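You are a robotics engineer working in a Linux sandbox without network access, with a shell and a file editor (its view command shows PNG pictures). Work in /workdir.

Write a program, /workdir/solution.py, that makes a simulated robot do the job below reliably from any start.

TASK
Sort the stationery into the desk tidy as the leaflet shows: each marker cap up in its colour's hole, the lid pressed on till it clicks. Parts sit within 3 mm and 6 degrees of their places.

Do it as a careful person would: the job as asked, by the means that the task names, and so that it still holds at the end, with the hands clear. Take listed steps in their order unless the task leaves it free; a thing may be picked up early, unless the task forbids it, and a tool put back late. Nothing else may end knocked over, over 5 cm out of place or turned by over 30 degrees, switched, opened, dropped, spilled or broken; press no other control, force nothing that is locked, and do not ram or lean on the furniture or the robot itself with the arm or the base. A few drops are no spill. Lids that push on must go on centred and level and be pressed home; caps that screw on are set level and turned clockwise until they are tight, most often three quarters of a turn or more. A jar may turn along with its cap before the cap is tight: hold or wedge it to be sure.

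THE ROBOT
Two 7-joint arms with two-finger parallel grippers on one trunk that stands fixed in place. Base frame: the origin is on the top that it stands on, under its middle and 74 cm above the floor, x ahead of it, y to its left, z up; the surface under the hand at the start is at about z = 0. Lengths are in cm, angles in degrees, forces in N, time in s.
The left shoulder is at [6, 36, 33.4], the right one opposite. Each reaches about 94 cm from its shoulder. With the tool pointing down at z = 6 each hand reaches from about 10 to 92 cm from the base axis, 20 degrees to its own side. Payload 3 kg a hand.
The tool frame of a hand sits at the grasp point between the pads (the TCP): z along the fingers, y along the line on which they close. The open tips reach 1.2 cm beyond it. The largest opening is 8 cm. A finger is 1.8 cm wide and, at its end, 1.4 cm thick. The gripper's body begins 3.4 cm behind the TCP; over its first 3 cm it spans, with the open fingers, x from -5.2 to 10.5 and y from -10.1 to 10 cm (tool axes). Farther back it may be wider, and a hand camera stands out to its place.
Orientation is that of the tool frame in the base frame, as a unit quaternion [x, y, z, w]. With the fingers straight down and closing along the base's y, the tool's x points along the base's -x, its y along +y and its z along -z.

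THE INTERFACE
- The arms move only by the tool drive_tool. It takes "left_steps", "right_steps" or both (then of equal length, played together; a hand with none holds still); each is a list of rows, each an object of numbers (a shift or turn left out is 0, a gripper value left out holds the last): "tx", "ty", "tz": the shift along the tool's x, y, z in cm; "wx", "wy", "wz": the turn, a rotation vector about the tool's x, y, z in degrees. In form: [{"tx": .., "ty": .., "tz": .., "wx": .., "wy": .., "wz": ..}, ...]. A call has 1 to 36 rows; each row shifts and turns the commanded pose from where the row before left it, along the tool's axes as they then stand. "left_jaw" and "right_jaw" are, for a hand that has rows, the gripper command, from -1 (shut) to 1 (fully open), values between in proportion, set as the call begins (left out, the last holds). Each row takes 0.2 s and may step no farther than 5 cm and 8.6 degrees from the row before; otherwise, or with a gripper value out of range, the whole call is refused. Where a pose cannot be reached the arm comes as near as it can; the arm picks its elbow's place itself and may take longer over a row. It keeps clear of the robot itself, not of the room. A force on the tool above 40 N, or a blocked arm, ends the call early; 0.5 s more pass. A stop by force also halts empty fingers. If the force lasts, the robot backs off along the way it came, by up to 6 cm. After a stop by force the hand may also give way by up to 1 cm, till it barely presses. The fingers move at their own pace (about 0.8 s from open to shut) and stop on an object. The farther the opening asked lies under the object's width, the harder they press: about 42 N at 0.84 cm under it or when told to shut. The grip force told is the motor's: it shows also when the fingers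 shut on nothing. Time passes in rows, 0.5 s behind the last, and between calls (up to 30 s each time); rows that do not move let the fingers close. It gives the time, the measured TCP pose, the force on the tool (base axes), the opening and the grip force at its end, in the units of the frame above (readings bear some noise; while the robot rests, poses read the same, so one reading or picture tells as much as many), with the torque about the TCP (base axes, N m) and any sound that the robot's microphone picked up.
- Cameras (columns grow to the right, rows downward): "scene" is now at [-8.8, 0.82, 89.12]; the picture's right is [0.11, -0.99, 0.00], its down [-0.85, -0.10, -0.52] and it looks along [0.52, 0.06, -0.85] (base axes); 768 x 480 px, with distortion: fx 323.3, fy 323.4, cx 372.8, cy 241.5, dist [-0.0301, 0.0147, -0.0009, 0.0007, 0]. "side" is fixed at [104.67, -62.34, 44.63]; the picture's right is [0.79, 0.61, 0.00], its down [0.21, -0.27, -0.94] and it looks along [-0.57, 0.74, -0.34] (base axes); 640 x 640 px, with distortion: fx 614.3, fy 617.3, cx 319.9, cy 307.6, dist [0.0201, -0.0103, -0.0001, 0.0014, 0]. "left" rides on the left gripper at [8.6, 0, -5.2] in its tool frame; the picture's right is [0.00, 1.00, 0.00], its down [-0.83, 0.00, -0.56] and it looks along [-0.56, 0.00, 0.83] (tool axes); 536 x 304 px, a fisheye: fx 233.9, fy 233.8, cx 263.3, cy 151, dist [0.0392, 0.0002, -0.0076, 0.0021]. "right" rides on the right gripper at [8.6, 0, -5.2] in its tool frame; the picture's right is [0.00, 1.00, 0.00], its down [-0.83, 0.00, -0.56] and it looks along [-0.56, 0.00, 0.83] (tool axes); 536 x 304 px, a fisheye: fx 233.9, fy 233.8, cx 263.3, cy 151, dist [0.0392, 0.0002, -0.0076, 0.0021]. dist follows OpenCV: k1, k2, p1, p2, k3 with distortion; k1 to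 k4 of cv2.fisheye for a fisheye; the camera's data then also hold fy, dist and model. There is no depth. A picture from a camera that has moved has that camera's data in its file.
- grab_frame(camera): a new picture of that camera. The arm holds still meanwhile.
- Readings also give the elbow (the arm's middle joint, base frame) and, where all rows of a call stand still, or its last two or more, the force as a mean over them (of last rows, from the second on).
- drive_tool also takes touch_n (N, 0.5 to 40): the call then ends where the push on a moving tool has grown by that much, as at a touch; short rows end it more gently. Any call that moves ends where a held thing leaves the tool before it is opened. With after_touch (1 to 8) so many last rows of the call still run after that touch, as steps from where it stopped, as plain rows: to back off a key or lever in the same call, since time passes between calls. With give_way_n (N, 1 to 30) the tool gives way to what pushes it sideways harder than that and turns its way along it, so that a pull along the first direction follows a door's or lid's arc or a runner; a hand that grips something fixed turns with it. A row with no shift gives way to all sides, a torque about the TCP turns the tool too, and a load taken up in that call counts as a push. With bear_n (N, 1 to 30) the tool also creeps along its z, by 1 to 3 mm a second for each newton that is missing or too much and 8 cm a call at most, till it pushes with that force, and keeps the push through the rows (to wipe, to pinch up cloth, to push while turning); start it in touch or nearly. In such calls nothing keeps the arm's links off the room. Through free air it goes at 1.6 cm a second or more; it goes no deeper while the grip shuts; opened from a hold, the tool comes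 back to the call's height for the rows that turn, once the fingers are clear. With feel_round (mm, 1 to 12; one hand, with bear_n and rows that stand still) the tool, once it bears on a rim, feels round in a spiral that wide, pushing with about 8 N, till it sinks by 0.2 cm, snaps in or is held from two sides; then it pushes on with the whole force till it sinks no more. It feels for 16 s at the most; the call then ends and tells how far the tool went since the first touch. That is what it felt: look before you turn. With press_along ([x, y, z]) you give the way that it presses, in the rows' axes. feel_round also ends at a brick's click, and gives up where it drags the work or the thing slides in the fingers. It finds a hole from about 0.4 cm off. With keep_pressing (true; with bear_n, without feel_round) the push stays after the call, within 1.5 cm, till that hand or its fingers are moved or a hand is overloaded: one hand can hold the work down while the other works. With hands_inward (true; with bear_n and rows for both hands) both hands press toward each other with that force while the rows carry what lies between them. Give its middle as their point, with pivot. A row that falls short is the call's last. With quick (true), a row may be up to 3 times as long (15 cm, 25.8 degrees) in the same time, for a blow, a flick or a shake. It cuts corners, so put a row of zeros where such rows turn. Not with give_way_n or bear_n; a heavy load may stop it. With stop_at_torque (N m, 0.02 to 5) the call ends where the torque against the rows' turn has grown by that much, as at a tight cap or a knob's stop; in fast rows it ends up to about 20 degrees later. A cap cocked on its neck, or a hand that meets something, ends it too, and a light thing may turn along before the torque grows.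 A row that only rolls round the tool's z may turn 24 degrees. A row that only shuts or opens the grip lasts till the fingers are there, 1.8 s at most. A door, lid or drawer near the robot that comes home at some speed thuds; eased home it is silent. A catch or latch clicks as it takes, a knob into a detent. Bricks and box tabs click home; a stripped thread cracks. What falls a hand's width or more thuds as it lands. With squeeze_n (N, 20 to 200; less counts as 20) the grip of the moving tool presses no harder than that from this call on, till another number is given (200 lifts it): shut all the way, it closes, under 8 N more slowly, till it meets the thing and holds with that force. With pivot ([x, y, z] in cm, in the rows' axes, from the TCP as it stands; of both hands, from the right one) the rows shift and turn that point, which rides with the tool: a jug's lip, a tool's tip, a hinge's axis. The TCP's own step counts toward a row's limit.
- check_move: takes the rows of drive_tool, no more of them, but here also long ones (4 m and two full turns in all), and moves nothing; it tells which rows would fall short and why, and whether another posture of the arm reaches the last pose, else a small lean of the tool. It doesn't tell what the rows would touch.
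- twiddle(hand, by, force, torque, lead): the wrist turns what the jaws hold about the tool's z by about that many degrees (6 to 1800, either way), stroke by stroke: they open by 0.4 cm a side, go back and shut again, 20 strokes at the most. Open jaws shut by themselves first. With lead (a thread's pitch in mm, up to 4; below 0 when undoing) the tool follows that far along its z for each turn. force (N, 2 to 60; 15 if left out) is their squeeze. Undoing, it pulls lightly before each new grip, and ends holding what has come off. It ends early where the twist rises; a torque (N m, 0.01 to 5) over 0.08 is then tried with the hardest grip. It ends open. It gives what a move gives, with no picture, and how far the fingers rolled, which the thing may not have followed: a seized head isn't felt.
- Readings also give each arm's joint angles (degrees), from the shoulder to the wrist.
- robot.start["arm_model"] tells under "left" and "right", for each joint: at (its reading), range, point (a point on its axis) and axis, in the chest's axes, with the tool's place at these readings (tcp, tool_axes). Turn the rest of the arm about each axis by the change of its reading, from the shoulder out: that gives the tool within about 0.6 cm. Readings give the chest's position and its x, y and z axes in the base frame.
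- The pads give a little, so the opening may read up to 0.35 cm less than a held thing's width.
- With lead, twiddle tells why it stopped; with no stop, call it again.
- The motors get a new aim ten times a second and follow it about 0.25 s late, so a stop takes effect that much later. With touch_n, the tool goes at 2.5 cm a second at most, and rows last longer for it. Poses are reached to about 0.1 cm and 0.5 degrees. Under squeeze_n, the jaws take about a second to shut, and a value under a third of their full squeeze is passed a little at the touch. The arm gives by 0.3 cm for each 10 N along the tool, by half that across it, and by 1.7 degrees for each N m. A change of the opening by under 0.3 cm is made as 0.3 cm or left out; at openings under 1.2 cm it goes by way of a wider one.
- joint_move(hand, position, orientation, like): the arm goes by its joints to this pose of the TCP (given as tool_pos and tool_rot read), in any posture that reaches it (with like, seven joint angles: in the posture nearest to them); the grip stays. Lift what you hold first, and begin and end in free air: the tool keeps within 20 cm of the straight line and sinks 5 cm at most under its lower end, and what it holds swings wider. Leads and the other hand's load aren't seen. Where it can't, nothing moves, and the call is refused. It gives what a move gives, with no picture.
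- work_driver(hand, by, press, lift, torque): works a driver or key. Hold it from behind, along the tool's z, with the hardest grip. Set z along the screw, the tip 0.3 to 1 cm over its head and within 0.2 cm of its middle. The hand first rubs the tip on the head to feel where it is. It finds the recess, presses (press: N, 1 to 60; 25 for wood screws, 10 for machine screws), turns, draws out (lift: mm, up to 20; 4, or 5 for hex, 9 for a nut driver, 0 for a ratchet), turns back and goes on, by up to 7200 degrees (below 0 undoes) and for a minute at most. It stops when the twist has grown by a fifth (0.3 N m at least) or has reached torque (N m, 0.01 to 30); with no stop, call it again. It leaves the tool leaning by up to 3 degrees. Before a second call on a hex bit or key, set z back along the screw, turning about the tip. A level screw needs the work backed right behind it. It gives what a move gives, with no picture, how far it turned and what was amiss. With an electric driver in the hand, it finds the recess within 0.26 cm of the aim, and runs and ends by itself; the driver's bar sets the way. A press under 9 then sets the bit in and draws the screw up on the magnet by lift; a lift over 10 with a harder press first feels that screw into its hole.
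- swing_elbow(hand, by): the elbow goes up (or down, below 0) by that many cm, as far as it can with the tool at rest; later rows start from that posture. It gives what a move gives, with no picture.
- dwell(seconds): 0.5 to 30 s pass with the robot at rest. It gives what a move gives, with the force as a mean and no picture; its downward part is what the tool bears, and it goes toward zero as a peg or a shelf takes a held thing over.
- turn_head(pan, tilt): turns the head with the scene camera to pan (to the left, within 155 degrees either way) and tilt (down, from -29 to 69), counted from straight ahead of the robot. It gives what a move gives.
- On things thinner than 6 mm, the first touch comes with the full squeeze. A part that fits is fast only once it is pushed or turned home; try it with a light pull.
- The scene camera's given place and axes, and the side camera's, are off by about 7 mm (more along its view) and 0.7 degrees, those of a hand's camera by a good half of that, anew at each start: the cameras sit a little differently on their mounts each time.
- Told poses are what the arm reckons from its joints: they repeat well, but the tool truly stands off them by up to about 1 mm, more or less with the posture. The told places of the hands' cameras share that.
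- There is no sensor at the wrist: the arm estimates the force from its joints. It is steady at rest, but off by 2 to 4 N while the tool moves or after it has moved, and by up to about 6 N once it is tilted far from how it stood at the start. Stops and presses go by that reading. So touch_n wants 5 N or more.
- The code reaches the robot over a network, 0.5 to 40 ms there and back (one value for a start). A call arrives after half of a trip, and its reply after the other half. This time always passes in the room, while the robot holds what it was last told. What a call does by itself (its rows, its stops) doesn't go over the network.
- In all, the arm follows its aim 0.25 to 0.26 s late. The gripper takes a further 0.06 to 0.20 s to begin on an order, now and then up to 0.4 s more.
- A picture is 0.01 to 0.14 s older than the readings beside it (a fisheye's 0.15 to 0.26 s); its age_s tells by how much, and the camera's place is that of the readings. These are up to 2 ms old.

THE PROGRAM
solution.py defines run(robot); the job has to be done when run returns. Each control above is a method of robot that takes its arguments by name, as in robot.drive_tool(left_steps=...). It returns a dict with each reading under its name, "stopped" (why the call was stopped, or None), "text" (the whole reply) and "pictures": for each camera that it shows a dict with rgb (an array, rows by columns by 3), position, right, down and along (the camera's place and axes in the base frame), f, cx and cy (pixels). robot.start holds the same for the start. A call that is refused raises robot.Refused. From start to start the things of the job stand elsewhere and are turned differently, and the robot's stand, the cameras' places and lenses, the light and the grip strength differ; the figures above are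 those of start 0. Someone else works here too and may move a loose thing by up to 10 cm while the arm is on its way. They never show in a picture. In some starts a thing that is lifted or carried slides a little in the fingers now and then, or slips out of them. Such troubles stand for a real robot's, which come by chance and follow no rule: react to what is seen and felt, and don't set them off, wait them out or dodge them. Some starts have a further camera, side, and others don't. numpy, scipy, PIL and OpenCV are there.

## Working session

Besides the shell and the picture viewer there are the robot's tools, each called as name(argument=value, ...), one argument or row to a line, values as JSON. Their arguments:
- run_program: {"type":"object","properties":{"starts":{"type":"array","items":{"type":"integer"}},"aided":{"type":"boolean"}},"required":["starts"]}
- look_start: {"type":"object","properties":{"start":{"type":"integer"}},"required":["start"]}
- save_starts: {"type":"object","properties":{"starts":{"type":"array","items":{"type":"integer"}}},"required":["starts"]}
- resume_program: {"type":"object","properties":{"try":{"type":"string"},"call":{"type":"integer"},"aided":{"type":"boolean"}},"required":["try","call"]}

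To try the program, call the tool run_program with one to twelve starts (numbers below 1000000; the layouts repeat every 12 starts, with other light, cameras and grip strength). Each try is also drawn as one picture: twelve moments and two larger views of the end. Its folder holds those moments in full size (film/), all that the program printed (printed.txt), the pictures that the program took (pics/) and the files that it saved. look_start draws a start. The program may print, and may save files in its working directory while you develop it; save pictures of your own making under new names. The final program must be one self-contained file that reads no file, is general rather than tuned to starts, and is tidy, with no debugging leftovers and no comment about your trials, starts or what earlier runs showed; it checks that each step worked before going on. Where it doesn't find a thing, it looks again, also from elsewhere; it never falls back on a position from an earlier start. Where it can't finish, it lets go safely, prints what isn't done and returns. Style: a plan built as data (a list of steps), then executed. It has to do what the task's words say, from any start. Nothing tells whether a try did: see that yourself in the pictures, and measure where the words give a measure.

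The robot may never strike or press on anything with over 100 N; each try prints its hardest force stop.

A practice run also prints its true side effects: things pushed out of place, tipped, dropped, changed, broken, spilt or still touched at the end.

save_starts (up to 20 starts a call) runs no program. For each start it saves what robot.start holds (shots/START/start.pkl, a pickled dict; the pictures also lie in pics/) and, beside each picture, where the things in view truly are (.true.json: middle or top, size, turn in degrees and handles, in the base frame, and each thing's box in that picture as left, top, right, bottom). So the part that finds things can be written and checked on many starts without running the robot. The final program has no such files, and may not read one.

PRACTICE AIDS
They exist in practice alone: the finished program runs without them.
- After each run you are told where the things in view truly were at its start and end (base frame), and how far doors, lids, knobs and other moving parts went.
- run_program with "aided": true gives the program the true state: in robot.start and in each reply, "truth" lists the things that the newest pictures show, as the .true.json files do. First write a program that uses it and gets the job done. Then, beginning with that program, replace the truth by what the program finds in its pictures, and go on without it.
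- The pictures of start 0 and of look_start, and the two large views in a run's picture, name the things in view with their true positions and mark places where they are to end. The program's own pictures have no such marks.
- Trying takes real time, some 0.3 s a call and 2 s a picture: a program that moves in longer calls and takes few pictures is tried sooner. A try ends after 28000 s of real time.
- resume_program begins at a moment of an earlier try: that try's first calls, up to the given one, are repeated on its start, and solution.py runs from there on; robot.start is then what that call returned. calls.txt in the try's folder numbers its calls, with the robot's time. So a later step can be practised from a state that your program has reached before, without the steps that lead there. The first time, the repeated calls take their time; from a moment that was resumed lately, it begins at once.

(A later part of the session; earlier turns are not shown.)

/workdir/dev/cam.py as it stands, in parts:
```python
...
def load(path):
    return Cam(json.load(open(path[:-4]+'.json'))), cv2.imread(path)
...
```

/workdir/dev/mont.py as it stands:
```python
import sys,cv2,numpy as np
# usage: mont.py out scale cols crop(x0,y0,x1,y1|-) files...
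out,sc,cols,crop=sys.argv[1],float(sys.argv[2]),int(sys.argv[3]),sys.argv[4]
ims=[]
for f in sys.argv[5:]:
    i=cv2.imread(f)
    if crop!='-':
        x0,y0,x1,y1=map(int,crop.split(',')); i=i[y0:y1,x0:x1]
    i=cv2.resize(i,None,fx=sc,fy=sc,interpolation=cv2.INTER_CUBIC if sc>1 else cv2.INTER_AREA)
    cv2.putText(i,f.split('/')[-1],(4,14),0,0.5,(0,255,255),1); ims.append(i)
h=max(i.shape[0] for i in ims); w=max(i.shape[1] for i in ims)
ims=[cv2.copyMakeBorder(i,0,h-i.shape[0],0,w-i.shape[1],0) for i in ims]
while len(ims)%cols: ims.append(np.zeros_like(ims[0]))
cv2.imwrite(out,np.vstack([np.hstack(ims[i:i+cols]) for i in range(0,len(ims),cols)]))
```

```bash
cd /workdir/dev; python3 -c "
import json,glob,pickle
for s in [0,12,1,13,5,17,29,100005,7,19,10,22,500007]:
    T={}
    st=pickle.load(open(f'../shots/{s}/start.pkl','rb'))
    print('=== ',s,s%12, st['left_tool_pos'], st['right_tool_pos'], st['head pan, tilt'], list(st['pictures']), st['pictures']['left']['f'],st['pictures']['left']['cx'],st['pictures']['scene']['position'],st['pictures']['scene']['f'])
    for t in json.load(open(f'../shots/{s}/pics/000_scene.true.json'))['things']:
        if t['name'] in ('bamboo base','mesh pot','memo block','frosted lid'): print('  ',t['name'],t['centre'],t['yaw'],end='')
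    print()
"; P=../runs/003_start5/pics; ls $P/*.png | wc -l; F=($(ls $P/*.png | tail -n +5)); python3 mont.py /tmp/a.png 1 4 - ${F[@]:0:20};  python3 mont.py /tmp/b.png 1 4 - ${F[@]:20:20}; python3 mont.py /tmp/c.png 1 4 - ${F[@]:40:21}; grep -c STOP ../runs/003_start5/printed.txt
```

```text
===  0 0 [60.39, 26.69, 29.25] [58.52, -22.92, 29.25] [6.5, 58.6] ['scene', 'right', 'left', 'side'] 233.9 263.3 [-8.8   0.82 89.12] 323.3
   bamboo base [41.5, 11.8, 1.8] 90.0   mesh pot [32.1, -22.6, 5.4] 175.0   memo block [58.5, 18.8, 1.8] 81.0   memo block [59.5, 28.3, 1.8] 104.0   frosted lid [41.0, 50.0, 2.3] 180.0
===  12 0 [55.16, 33.21, 32.02] [52.54, -12.3, 32.25] [13.6, 59.9] ['scene', 'right', 'left', 'side'] 233.9 263.3 [-9.12  1.67 88.96] 342.6
   bamboo base [41.5, 11.8, 1.8] 90.0   mesh pot [32.1, -22.6, 5.4] 176.0   memo block [58.5, 18.8, 1.8] 81.0   memo block [59.5, 28.3, 1.8] 104.0   frosted lid [41.0, 50.0, 2.3] -180.0
===  1 1 [60.68, 31.46, 27.6] [62.66, -20.73, 28.59] [4.4, 57.2] ['scene', 'right', 'left', 'side'] 233.9 263.3 [-8.61  0.57 89.3 ] 329.1
   bamboo base [46.5, 11.8, 1.8] 90.0   mesh pot [41.5, -11.7, 5.4] 86.0   memo block [63.5, 18.8, 1.8] 81.0   memo block [63.6, 29.3, 1.8] 145.0   frosted lid [46.0, 50.0, 2.3] 180.0
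===  13 1 [51.29, 26.18, 26.81] [58.68, -20.05, 34.96] [11.2, 56.0] ['scene', 'right', 'left', 'side'] 233.9 263.3 [-8.58  1.47 89.47] 327.8
   bamboo base [46.5, 11.8, 1.8] 90.0   mesh pot [41.5, -11.7, 5.4] 86.0   memo block [63.5, 18.8, 1.8] 81.0   memo block [63.6, 29.3, 1.8] 145.0   frosted lid [46.0, 50.0, 2.3] 180.0
===  5 5 [56.53, 28.46, 35.51] [51.72, -15.15, 33.22] [7.8, 54.3] ['scene', 'right', 'left', 'side'] 233.9 263.3 [-8.31  1.04 89.69] 398.5
   bamboo base [46.5, 11.8, 1.8] 90.0   mesh pot [42.5, -13.2, 5.4] 98.0   memo block [64.5, 24.1, 1.8] -74.0   memo block [65.2, 32.1, 1.8] 101.0   frosted lid [46.0, 50.0, 2.3] -180.0
===  17 5 [62.4, 30.82, 30.19] [54.23, -13.78, 31.46] [8.8, 54.6] ['scene', 'right', 'left', 'side'] 233.9 263.3 [-8.36  1.17 89.65] 391.5
   bamboo base [46.5, 11.8, 1.8] 90.0   mesh pot [42.5, -13.2, 5.4] 98.0   memo block [64.5, 24.1, 1.8] -74.0   memo block [65.2, 32.1, 1.8] 101.0   frosted lid [46.0, 50.0, 2.3] -180.0
===  29 5 [53.15, 31.42, 28.13] [62.68, -15.45, 28.1] [0.2, 46.7] ['scene', 'right', 'left', 'side'] 233.9 263.3 [-7.450e+00  3.000e-02  9.077e+01] 349.3
   bamboo base [46.5, 11.8, 1.8] 90.0   mesh pot [42.5, -13.2, 5.4] 98.0   memo block [64.5, 24.1, 1.8] -74.0   memo block [65.2, 32.1, 1.8] 101.0   frosted lid [46.0, 50.0, 2.3] -180.0
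===  100005 9 [58.81, 26.42, 31.23] [65.66, -14.91, 29.84] [18.0, 57.8] ['scene', 'right', 'left', 'side'] 233.9 263.3 [-9.02  2.28 89.22] 371.0
   bamboo base [46.5, 11.8, 1.8] 90.0   mesh pot [37.1, -14.5, 5.4] 21.0   memo block [56.8, 26.4, 1.8] -177.0   memo block [69.5, 27.6, 1.8] 166.0   frosted lid [46.0, 50.0, 2.3] 180.0
===  7 7 [47.74, 29.75, 34.86] [53.23, -10.08, 32.03] [13.4, 54.9] ['scene', 'right', 'left', 'side'] 233.9 263.3 [-8.51  1.78 89.61] 366.2
   bamboo base [45.0, 15.3, 1.8] -103.0   mesh pot [42.5, -8.2, 5.4] 98.0   memo block [67.7, 23.6, 1.8] -3.0   memo block [69.2, 34.1, 1.8] -172.0   frosted lid [46.0, 55.0, 2.3] -180.0
===  19 7 [53.72, 27.85, 35.68] [53.84, -15.31, 31.32] [15.4, 55.2] ['scene', 'right', 'left', 'side'] 233.9 263.3 [-8.61  2.03 89.58] 403.6
   bamboo base [45.0, 15.3, 1.8] -103.0   mesh pot [42.5, -8.2, 5.4] 98.0   memo block [67.7, 23.6, 1.8] -3.0   memo block [69.2, 34.1, 1.8] -172.0   frosted lid [46.0, 55.0, 2.3] 180.0
===  10 10 [52.9, 27.26, 33.32] [62.62, -18.44, 30.27] [17.6, 58.9] ['scene', 'right', 'left', 'side'] 233.9 263.3 [-9.13  2.18 89.09] 316.2
   bamboo base [46.5, 11.8, 1.8] 90.0   mesh pot [33.4, -16.0, 5.3] 157.0   memo block [63.5, 18.8, 1.8] 81.0   memo block [66.5, 28.1, 1.8] 76.0   frosted lid [46.0, 50.0, 2.3] -180.0
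===  22 10 [49.77, 25.59, 29.1] [59.2, -25.22, 30.04] [15.7, 58.2] ['scene', 'right', 'left', 'side'] 233.9 263.3 [-8.97  1.97 89.18] 413.4
   bamboo base [46.5, 11.8, 1.8] 90.0   mesh pot [33.4, -16.0, 5.3] 157.0   memo block [63.5, 18.8, 1.8] 81.0   memo block [66.5, 28.1, 1.8] 76.0   frosted lid [46.0, 50.0, 2.3] -180.0
===  500007 3 [46.83, 30.18, 29.45] [56.78, -12.6, 34.44] [17.4, 58.4] ['scene', 'right', 'left', 'side'] 233.9 263.3 [-9.06  2.18 89.16] 360.3
   bamboo base [46.5, 11.8, 1.8] 90.0   mesh pot [34.9, -19.2, 5.4] 107.0   memo block [63.5, 18.8, 1.8] 81.0   memo block [64.5, 28.3, 1.8] 104.0   frosted lid [46.0, 50.0, 2.3] 180.0
66
0
```

View /tmp/a.png

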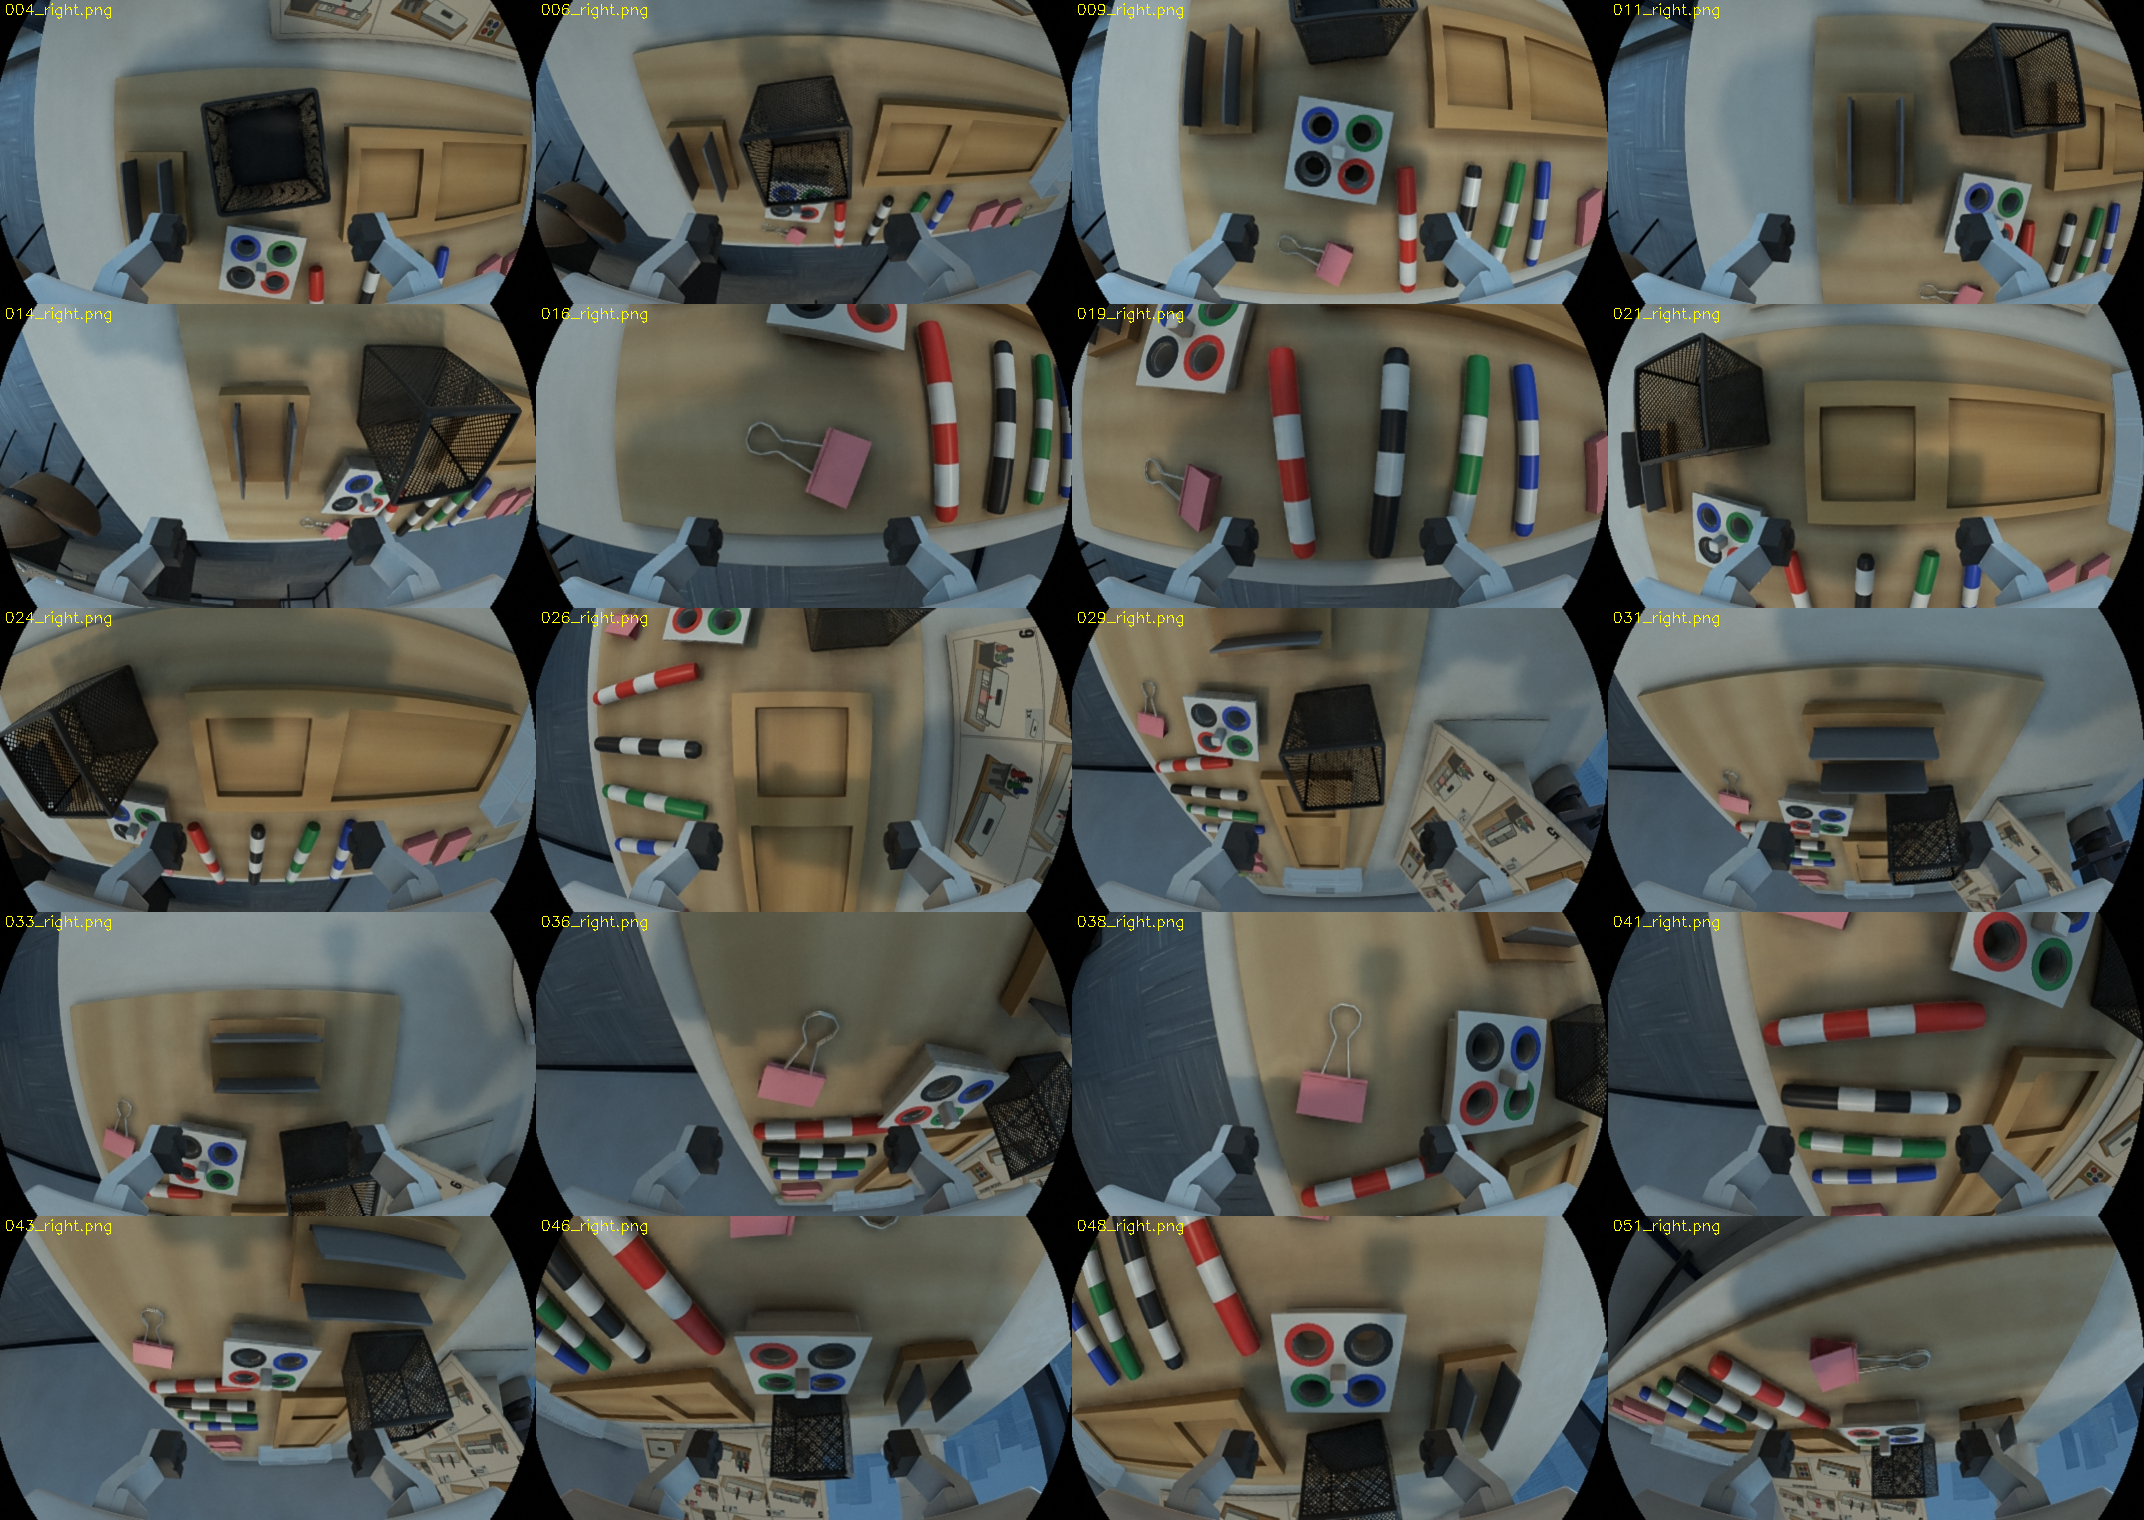

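View /tmp/b.png

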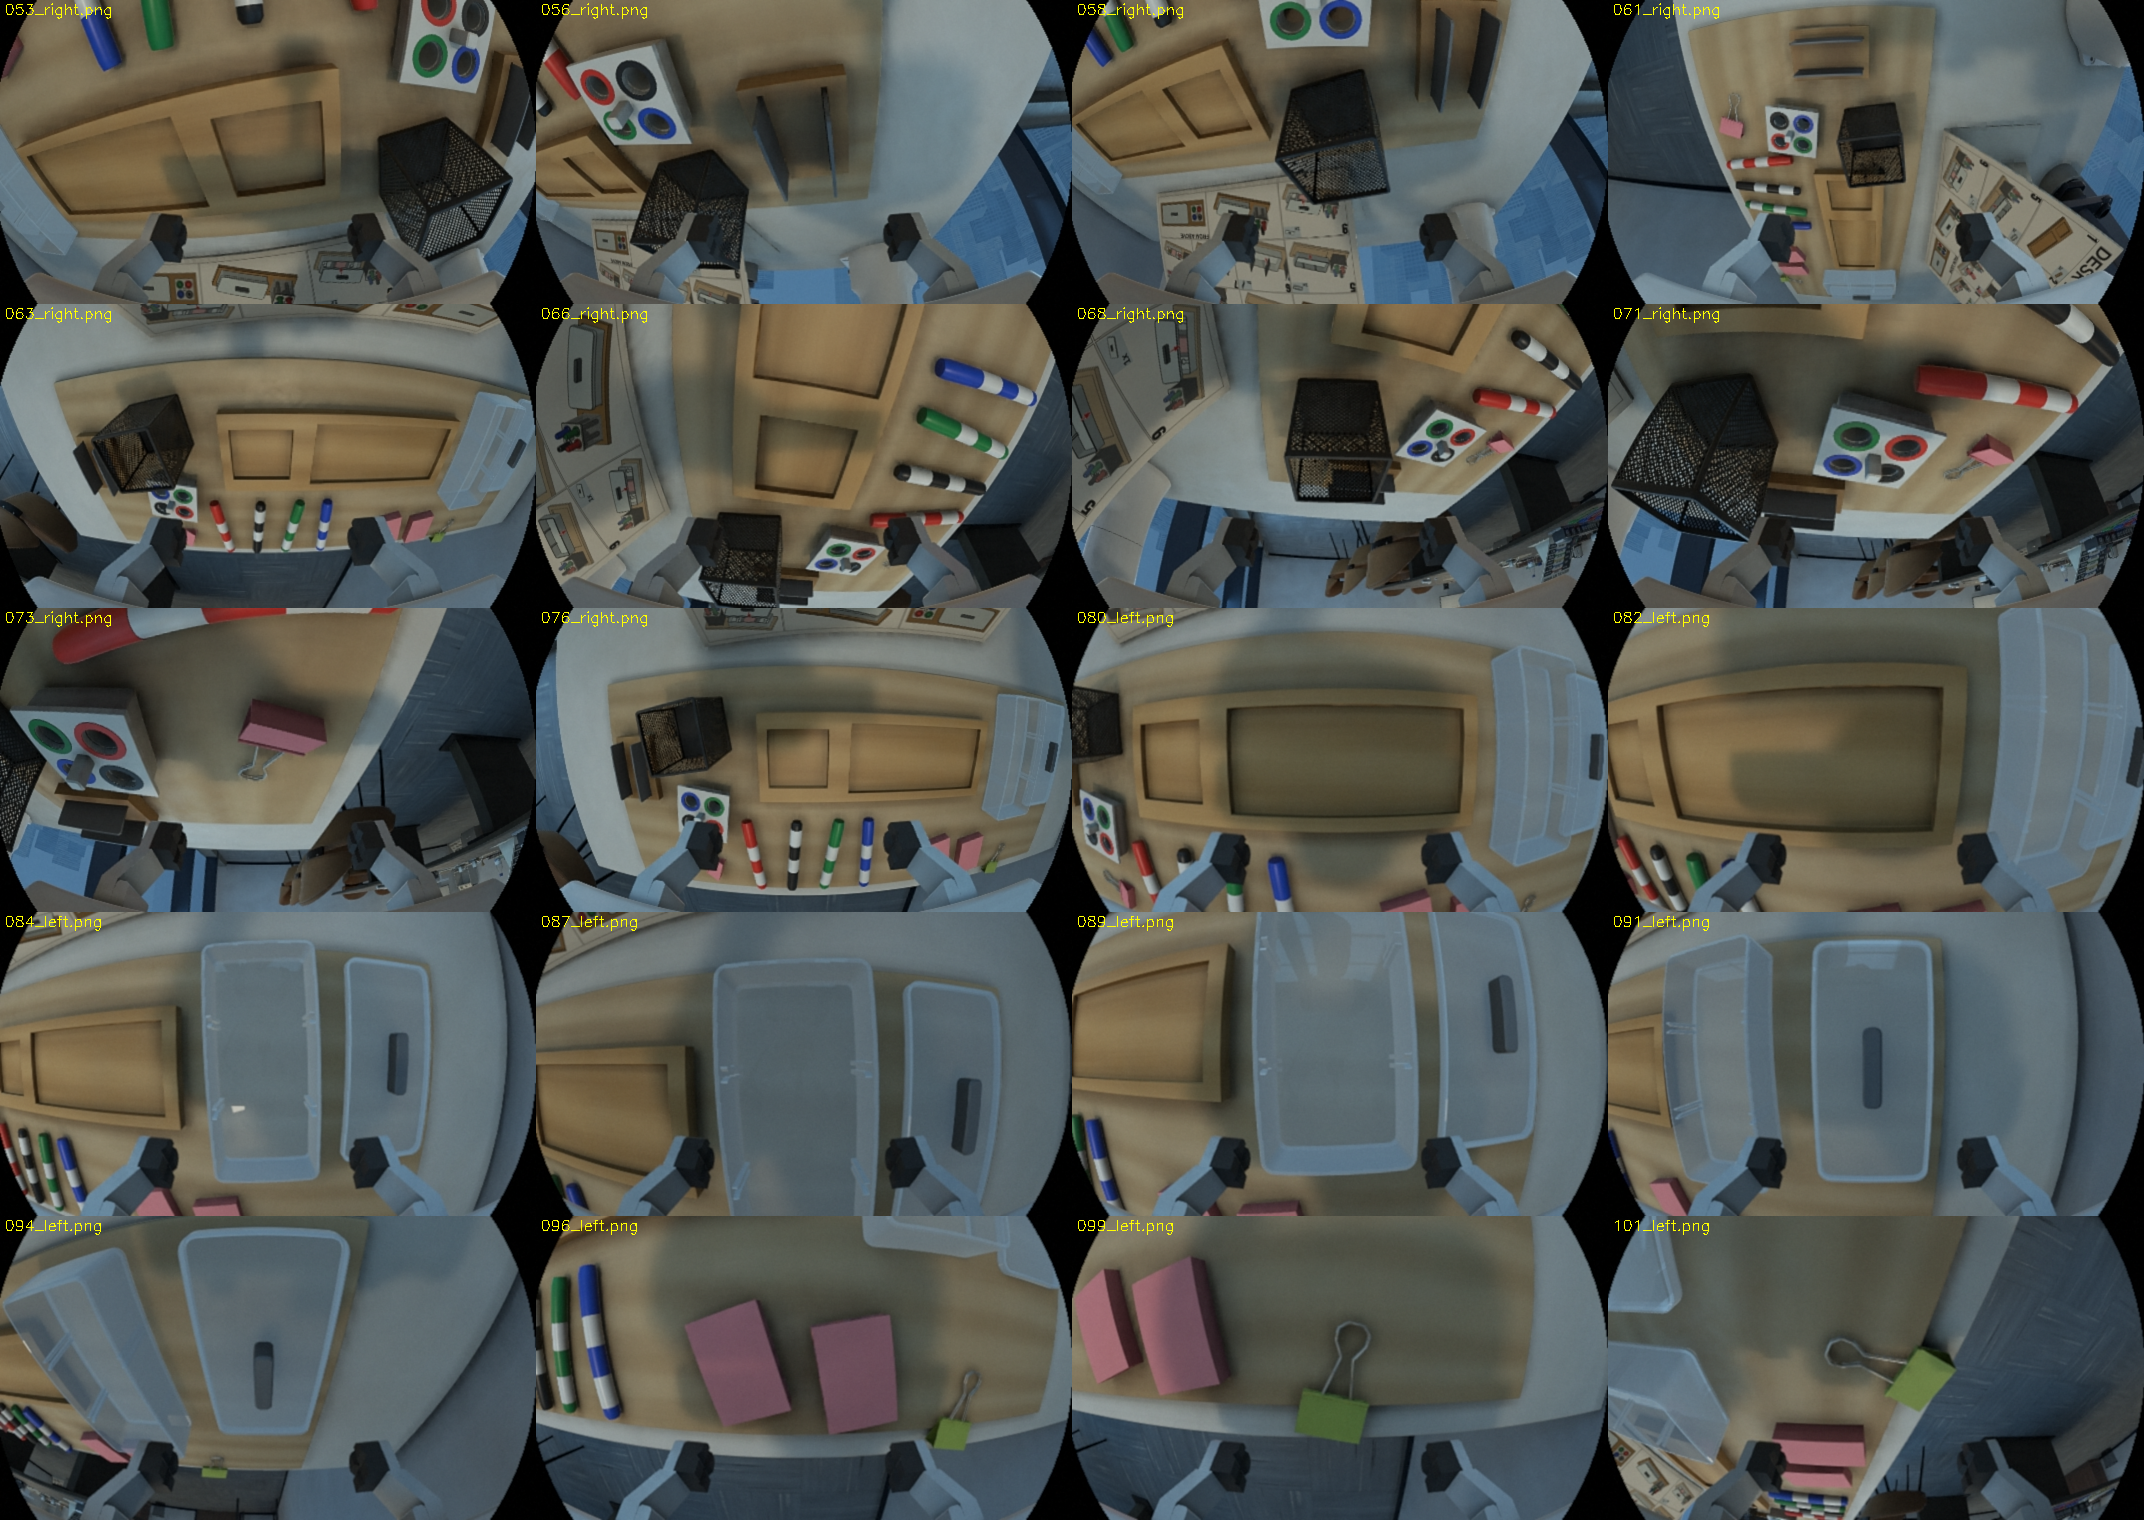

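View /tmp/c.png

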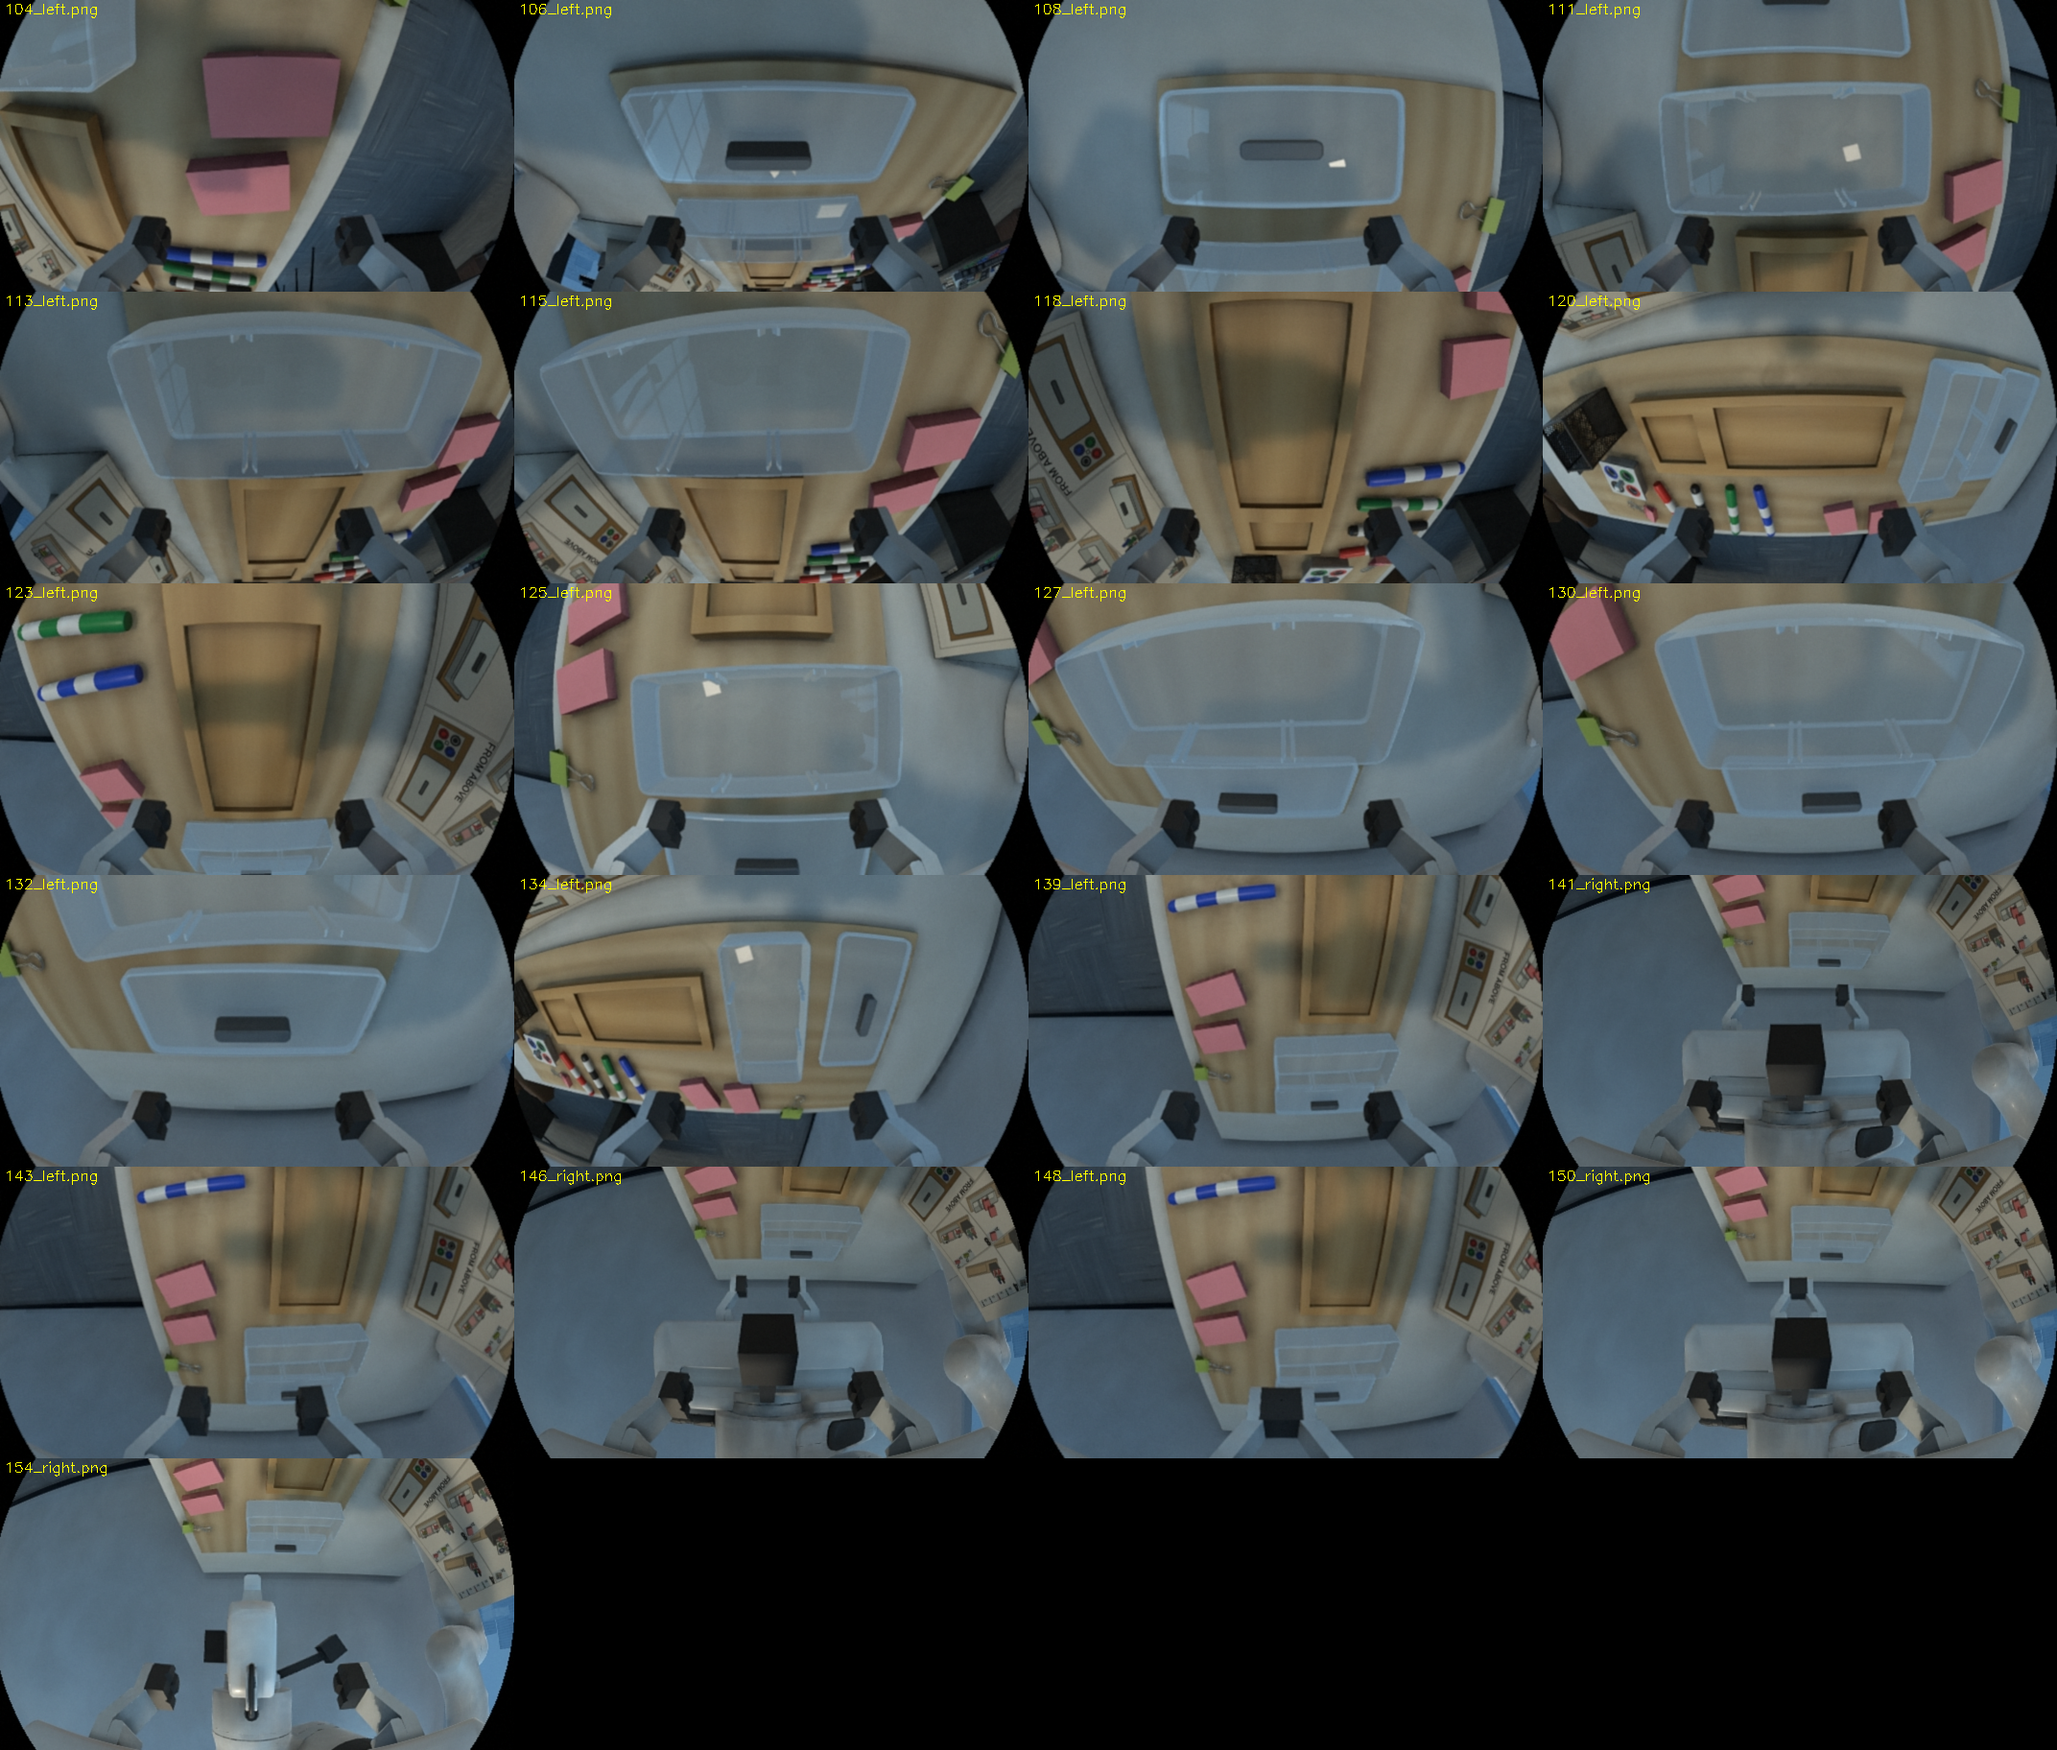

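```bash
cd /workdir/dev; cat > crops.py <<'EOF'
import sys,cv2,numpy as np
# usage: crops.py out cols size dir name:cx,cy,half ...
out,cols,size,d=sys.argv[1],int(sys.argv[2]),int(sys.argv[3]),sys.argv[4]
import glob
ims=[]
for a in sys.argv[5:]:
    n,c=a.split(':'); cx,cy,h=map(int,c.split(','))
    i=cv2.imread(glob.glob(f'{d}/{n}*.png')[0]); i=cv2.copyMakeBorder(i,h,h,h,h,0)[cy:cy+2*h,cx:cx+2*h]
    i=(255*(i/255.)**0.7).astype(np.uint8)
    i=cv2.resize(i,(size,size),interpolation=cv2.INTER_CUBIC); cv2.putText(i,a,(4,14),0,0.5,(0,255,255),1); ims.append(i)
while len(ims)%cols: ims.append(np.zeros_like(ims[0]))
cv2.imwrite(out,np.vstack([np.hstack(ims[i:i+cols]) for i in range(0,len(ims),cols)]))
EOF
P=../runs/003_start5/pics; python3 crops.py /tmp/a.png 3 600 $P 004:265,150,75 068:265,135,75 046:268,140,75 073:90,135,80 031:268,140,75 051:262,150,70;  python3 crops.py /tmp/b.png 3 600 $P 130:262,155,40 113:258,165,40 113:255,40,30 132:190,55,40 150:268,135,35 073:285,130,55
```

```text
(no output)
```

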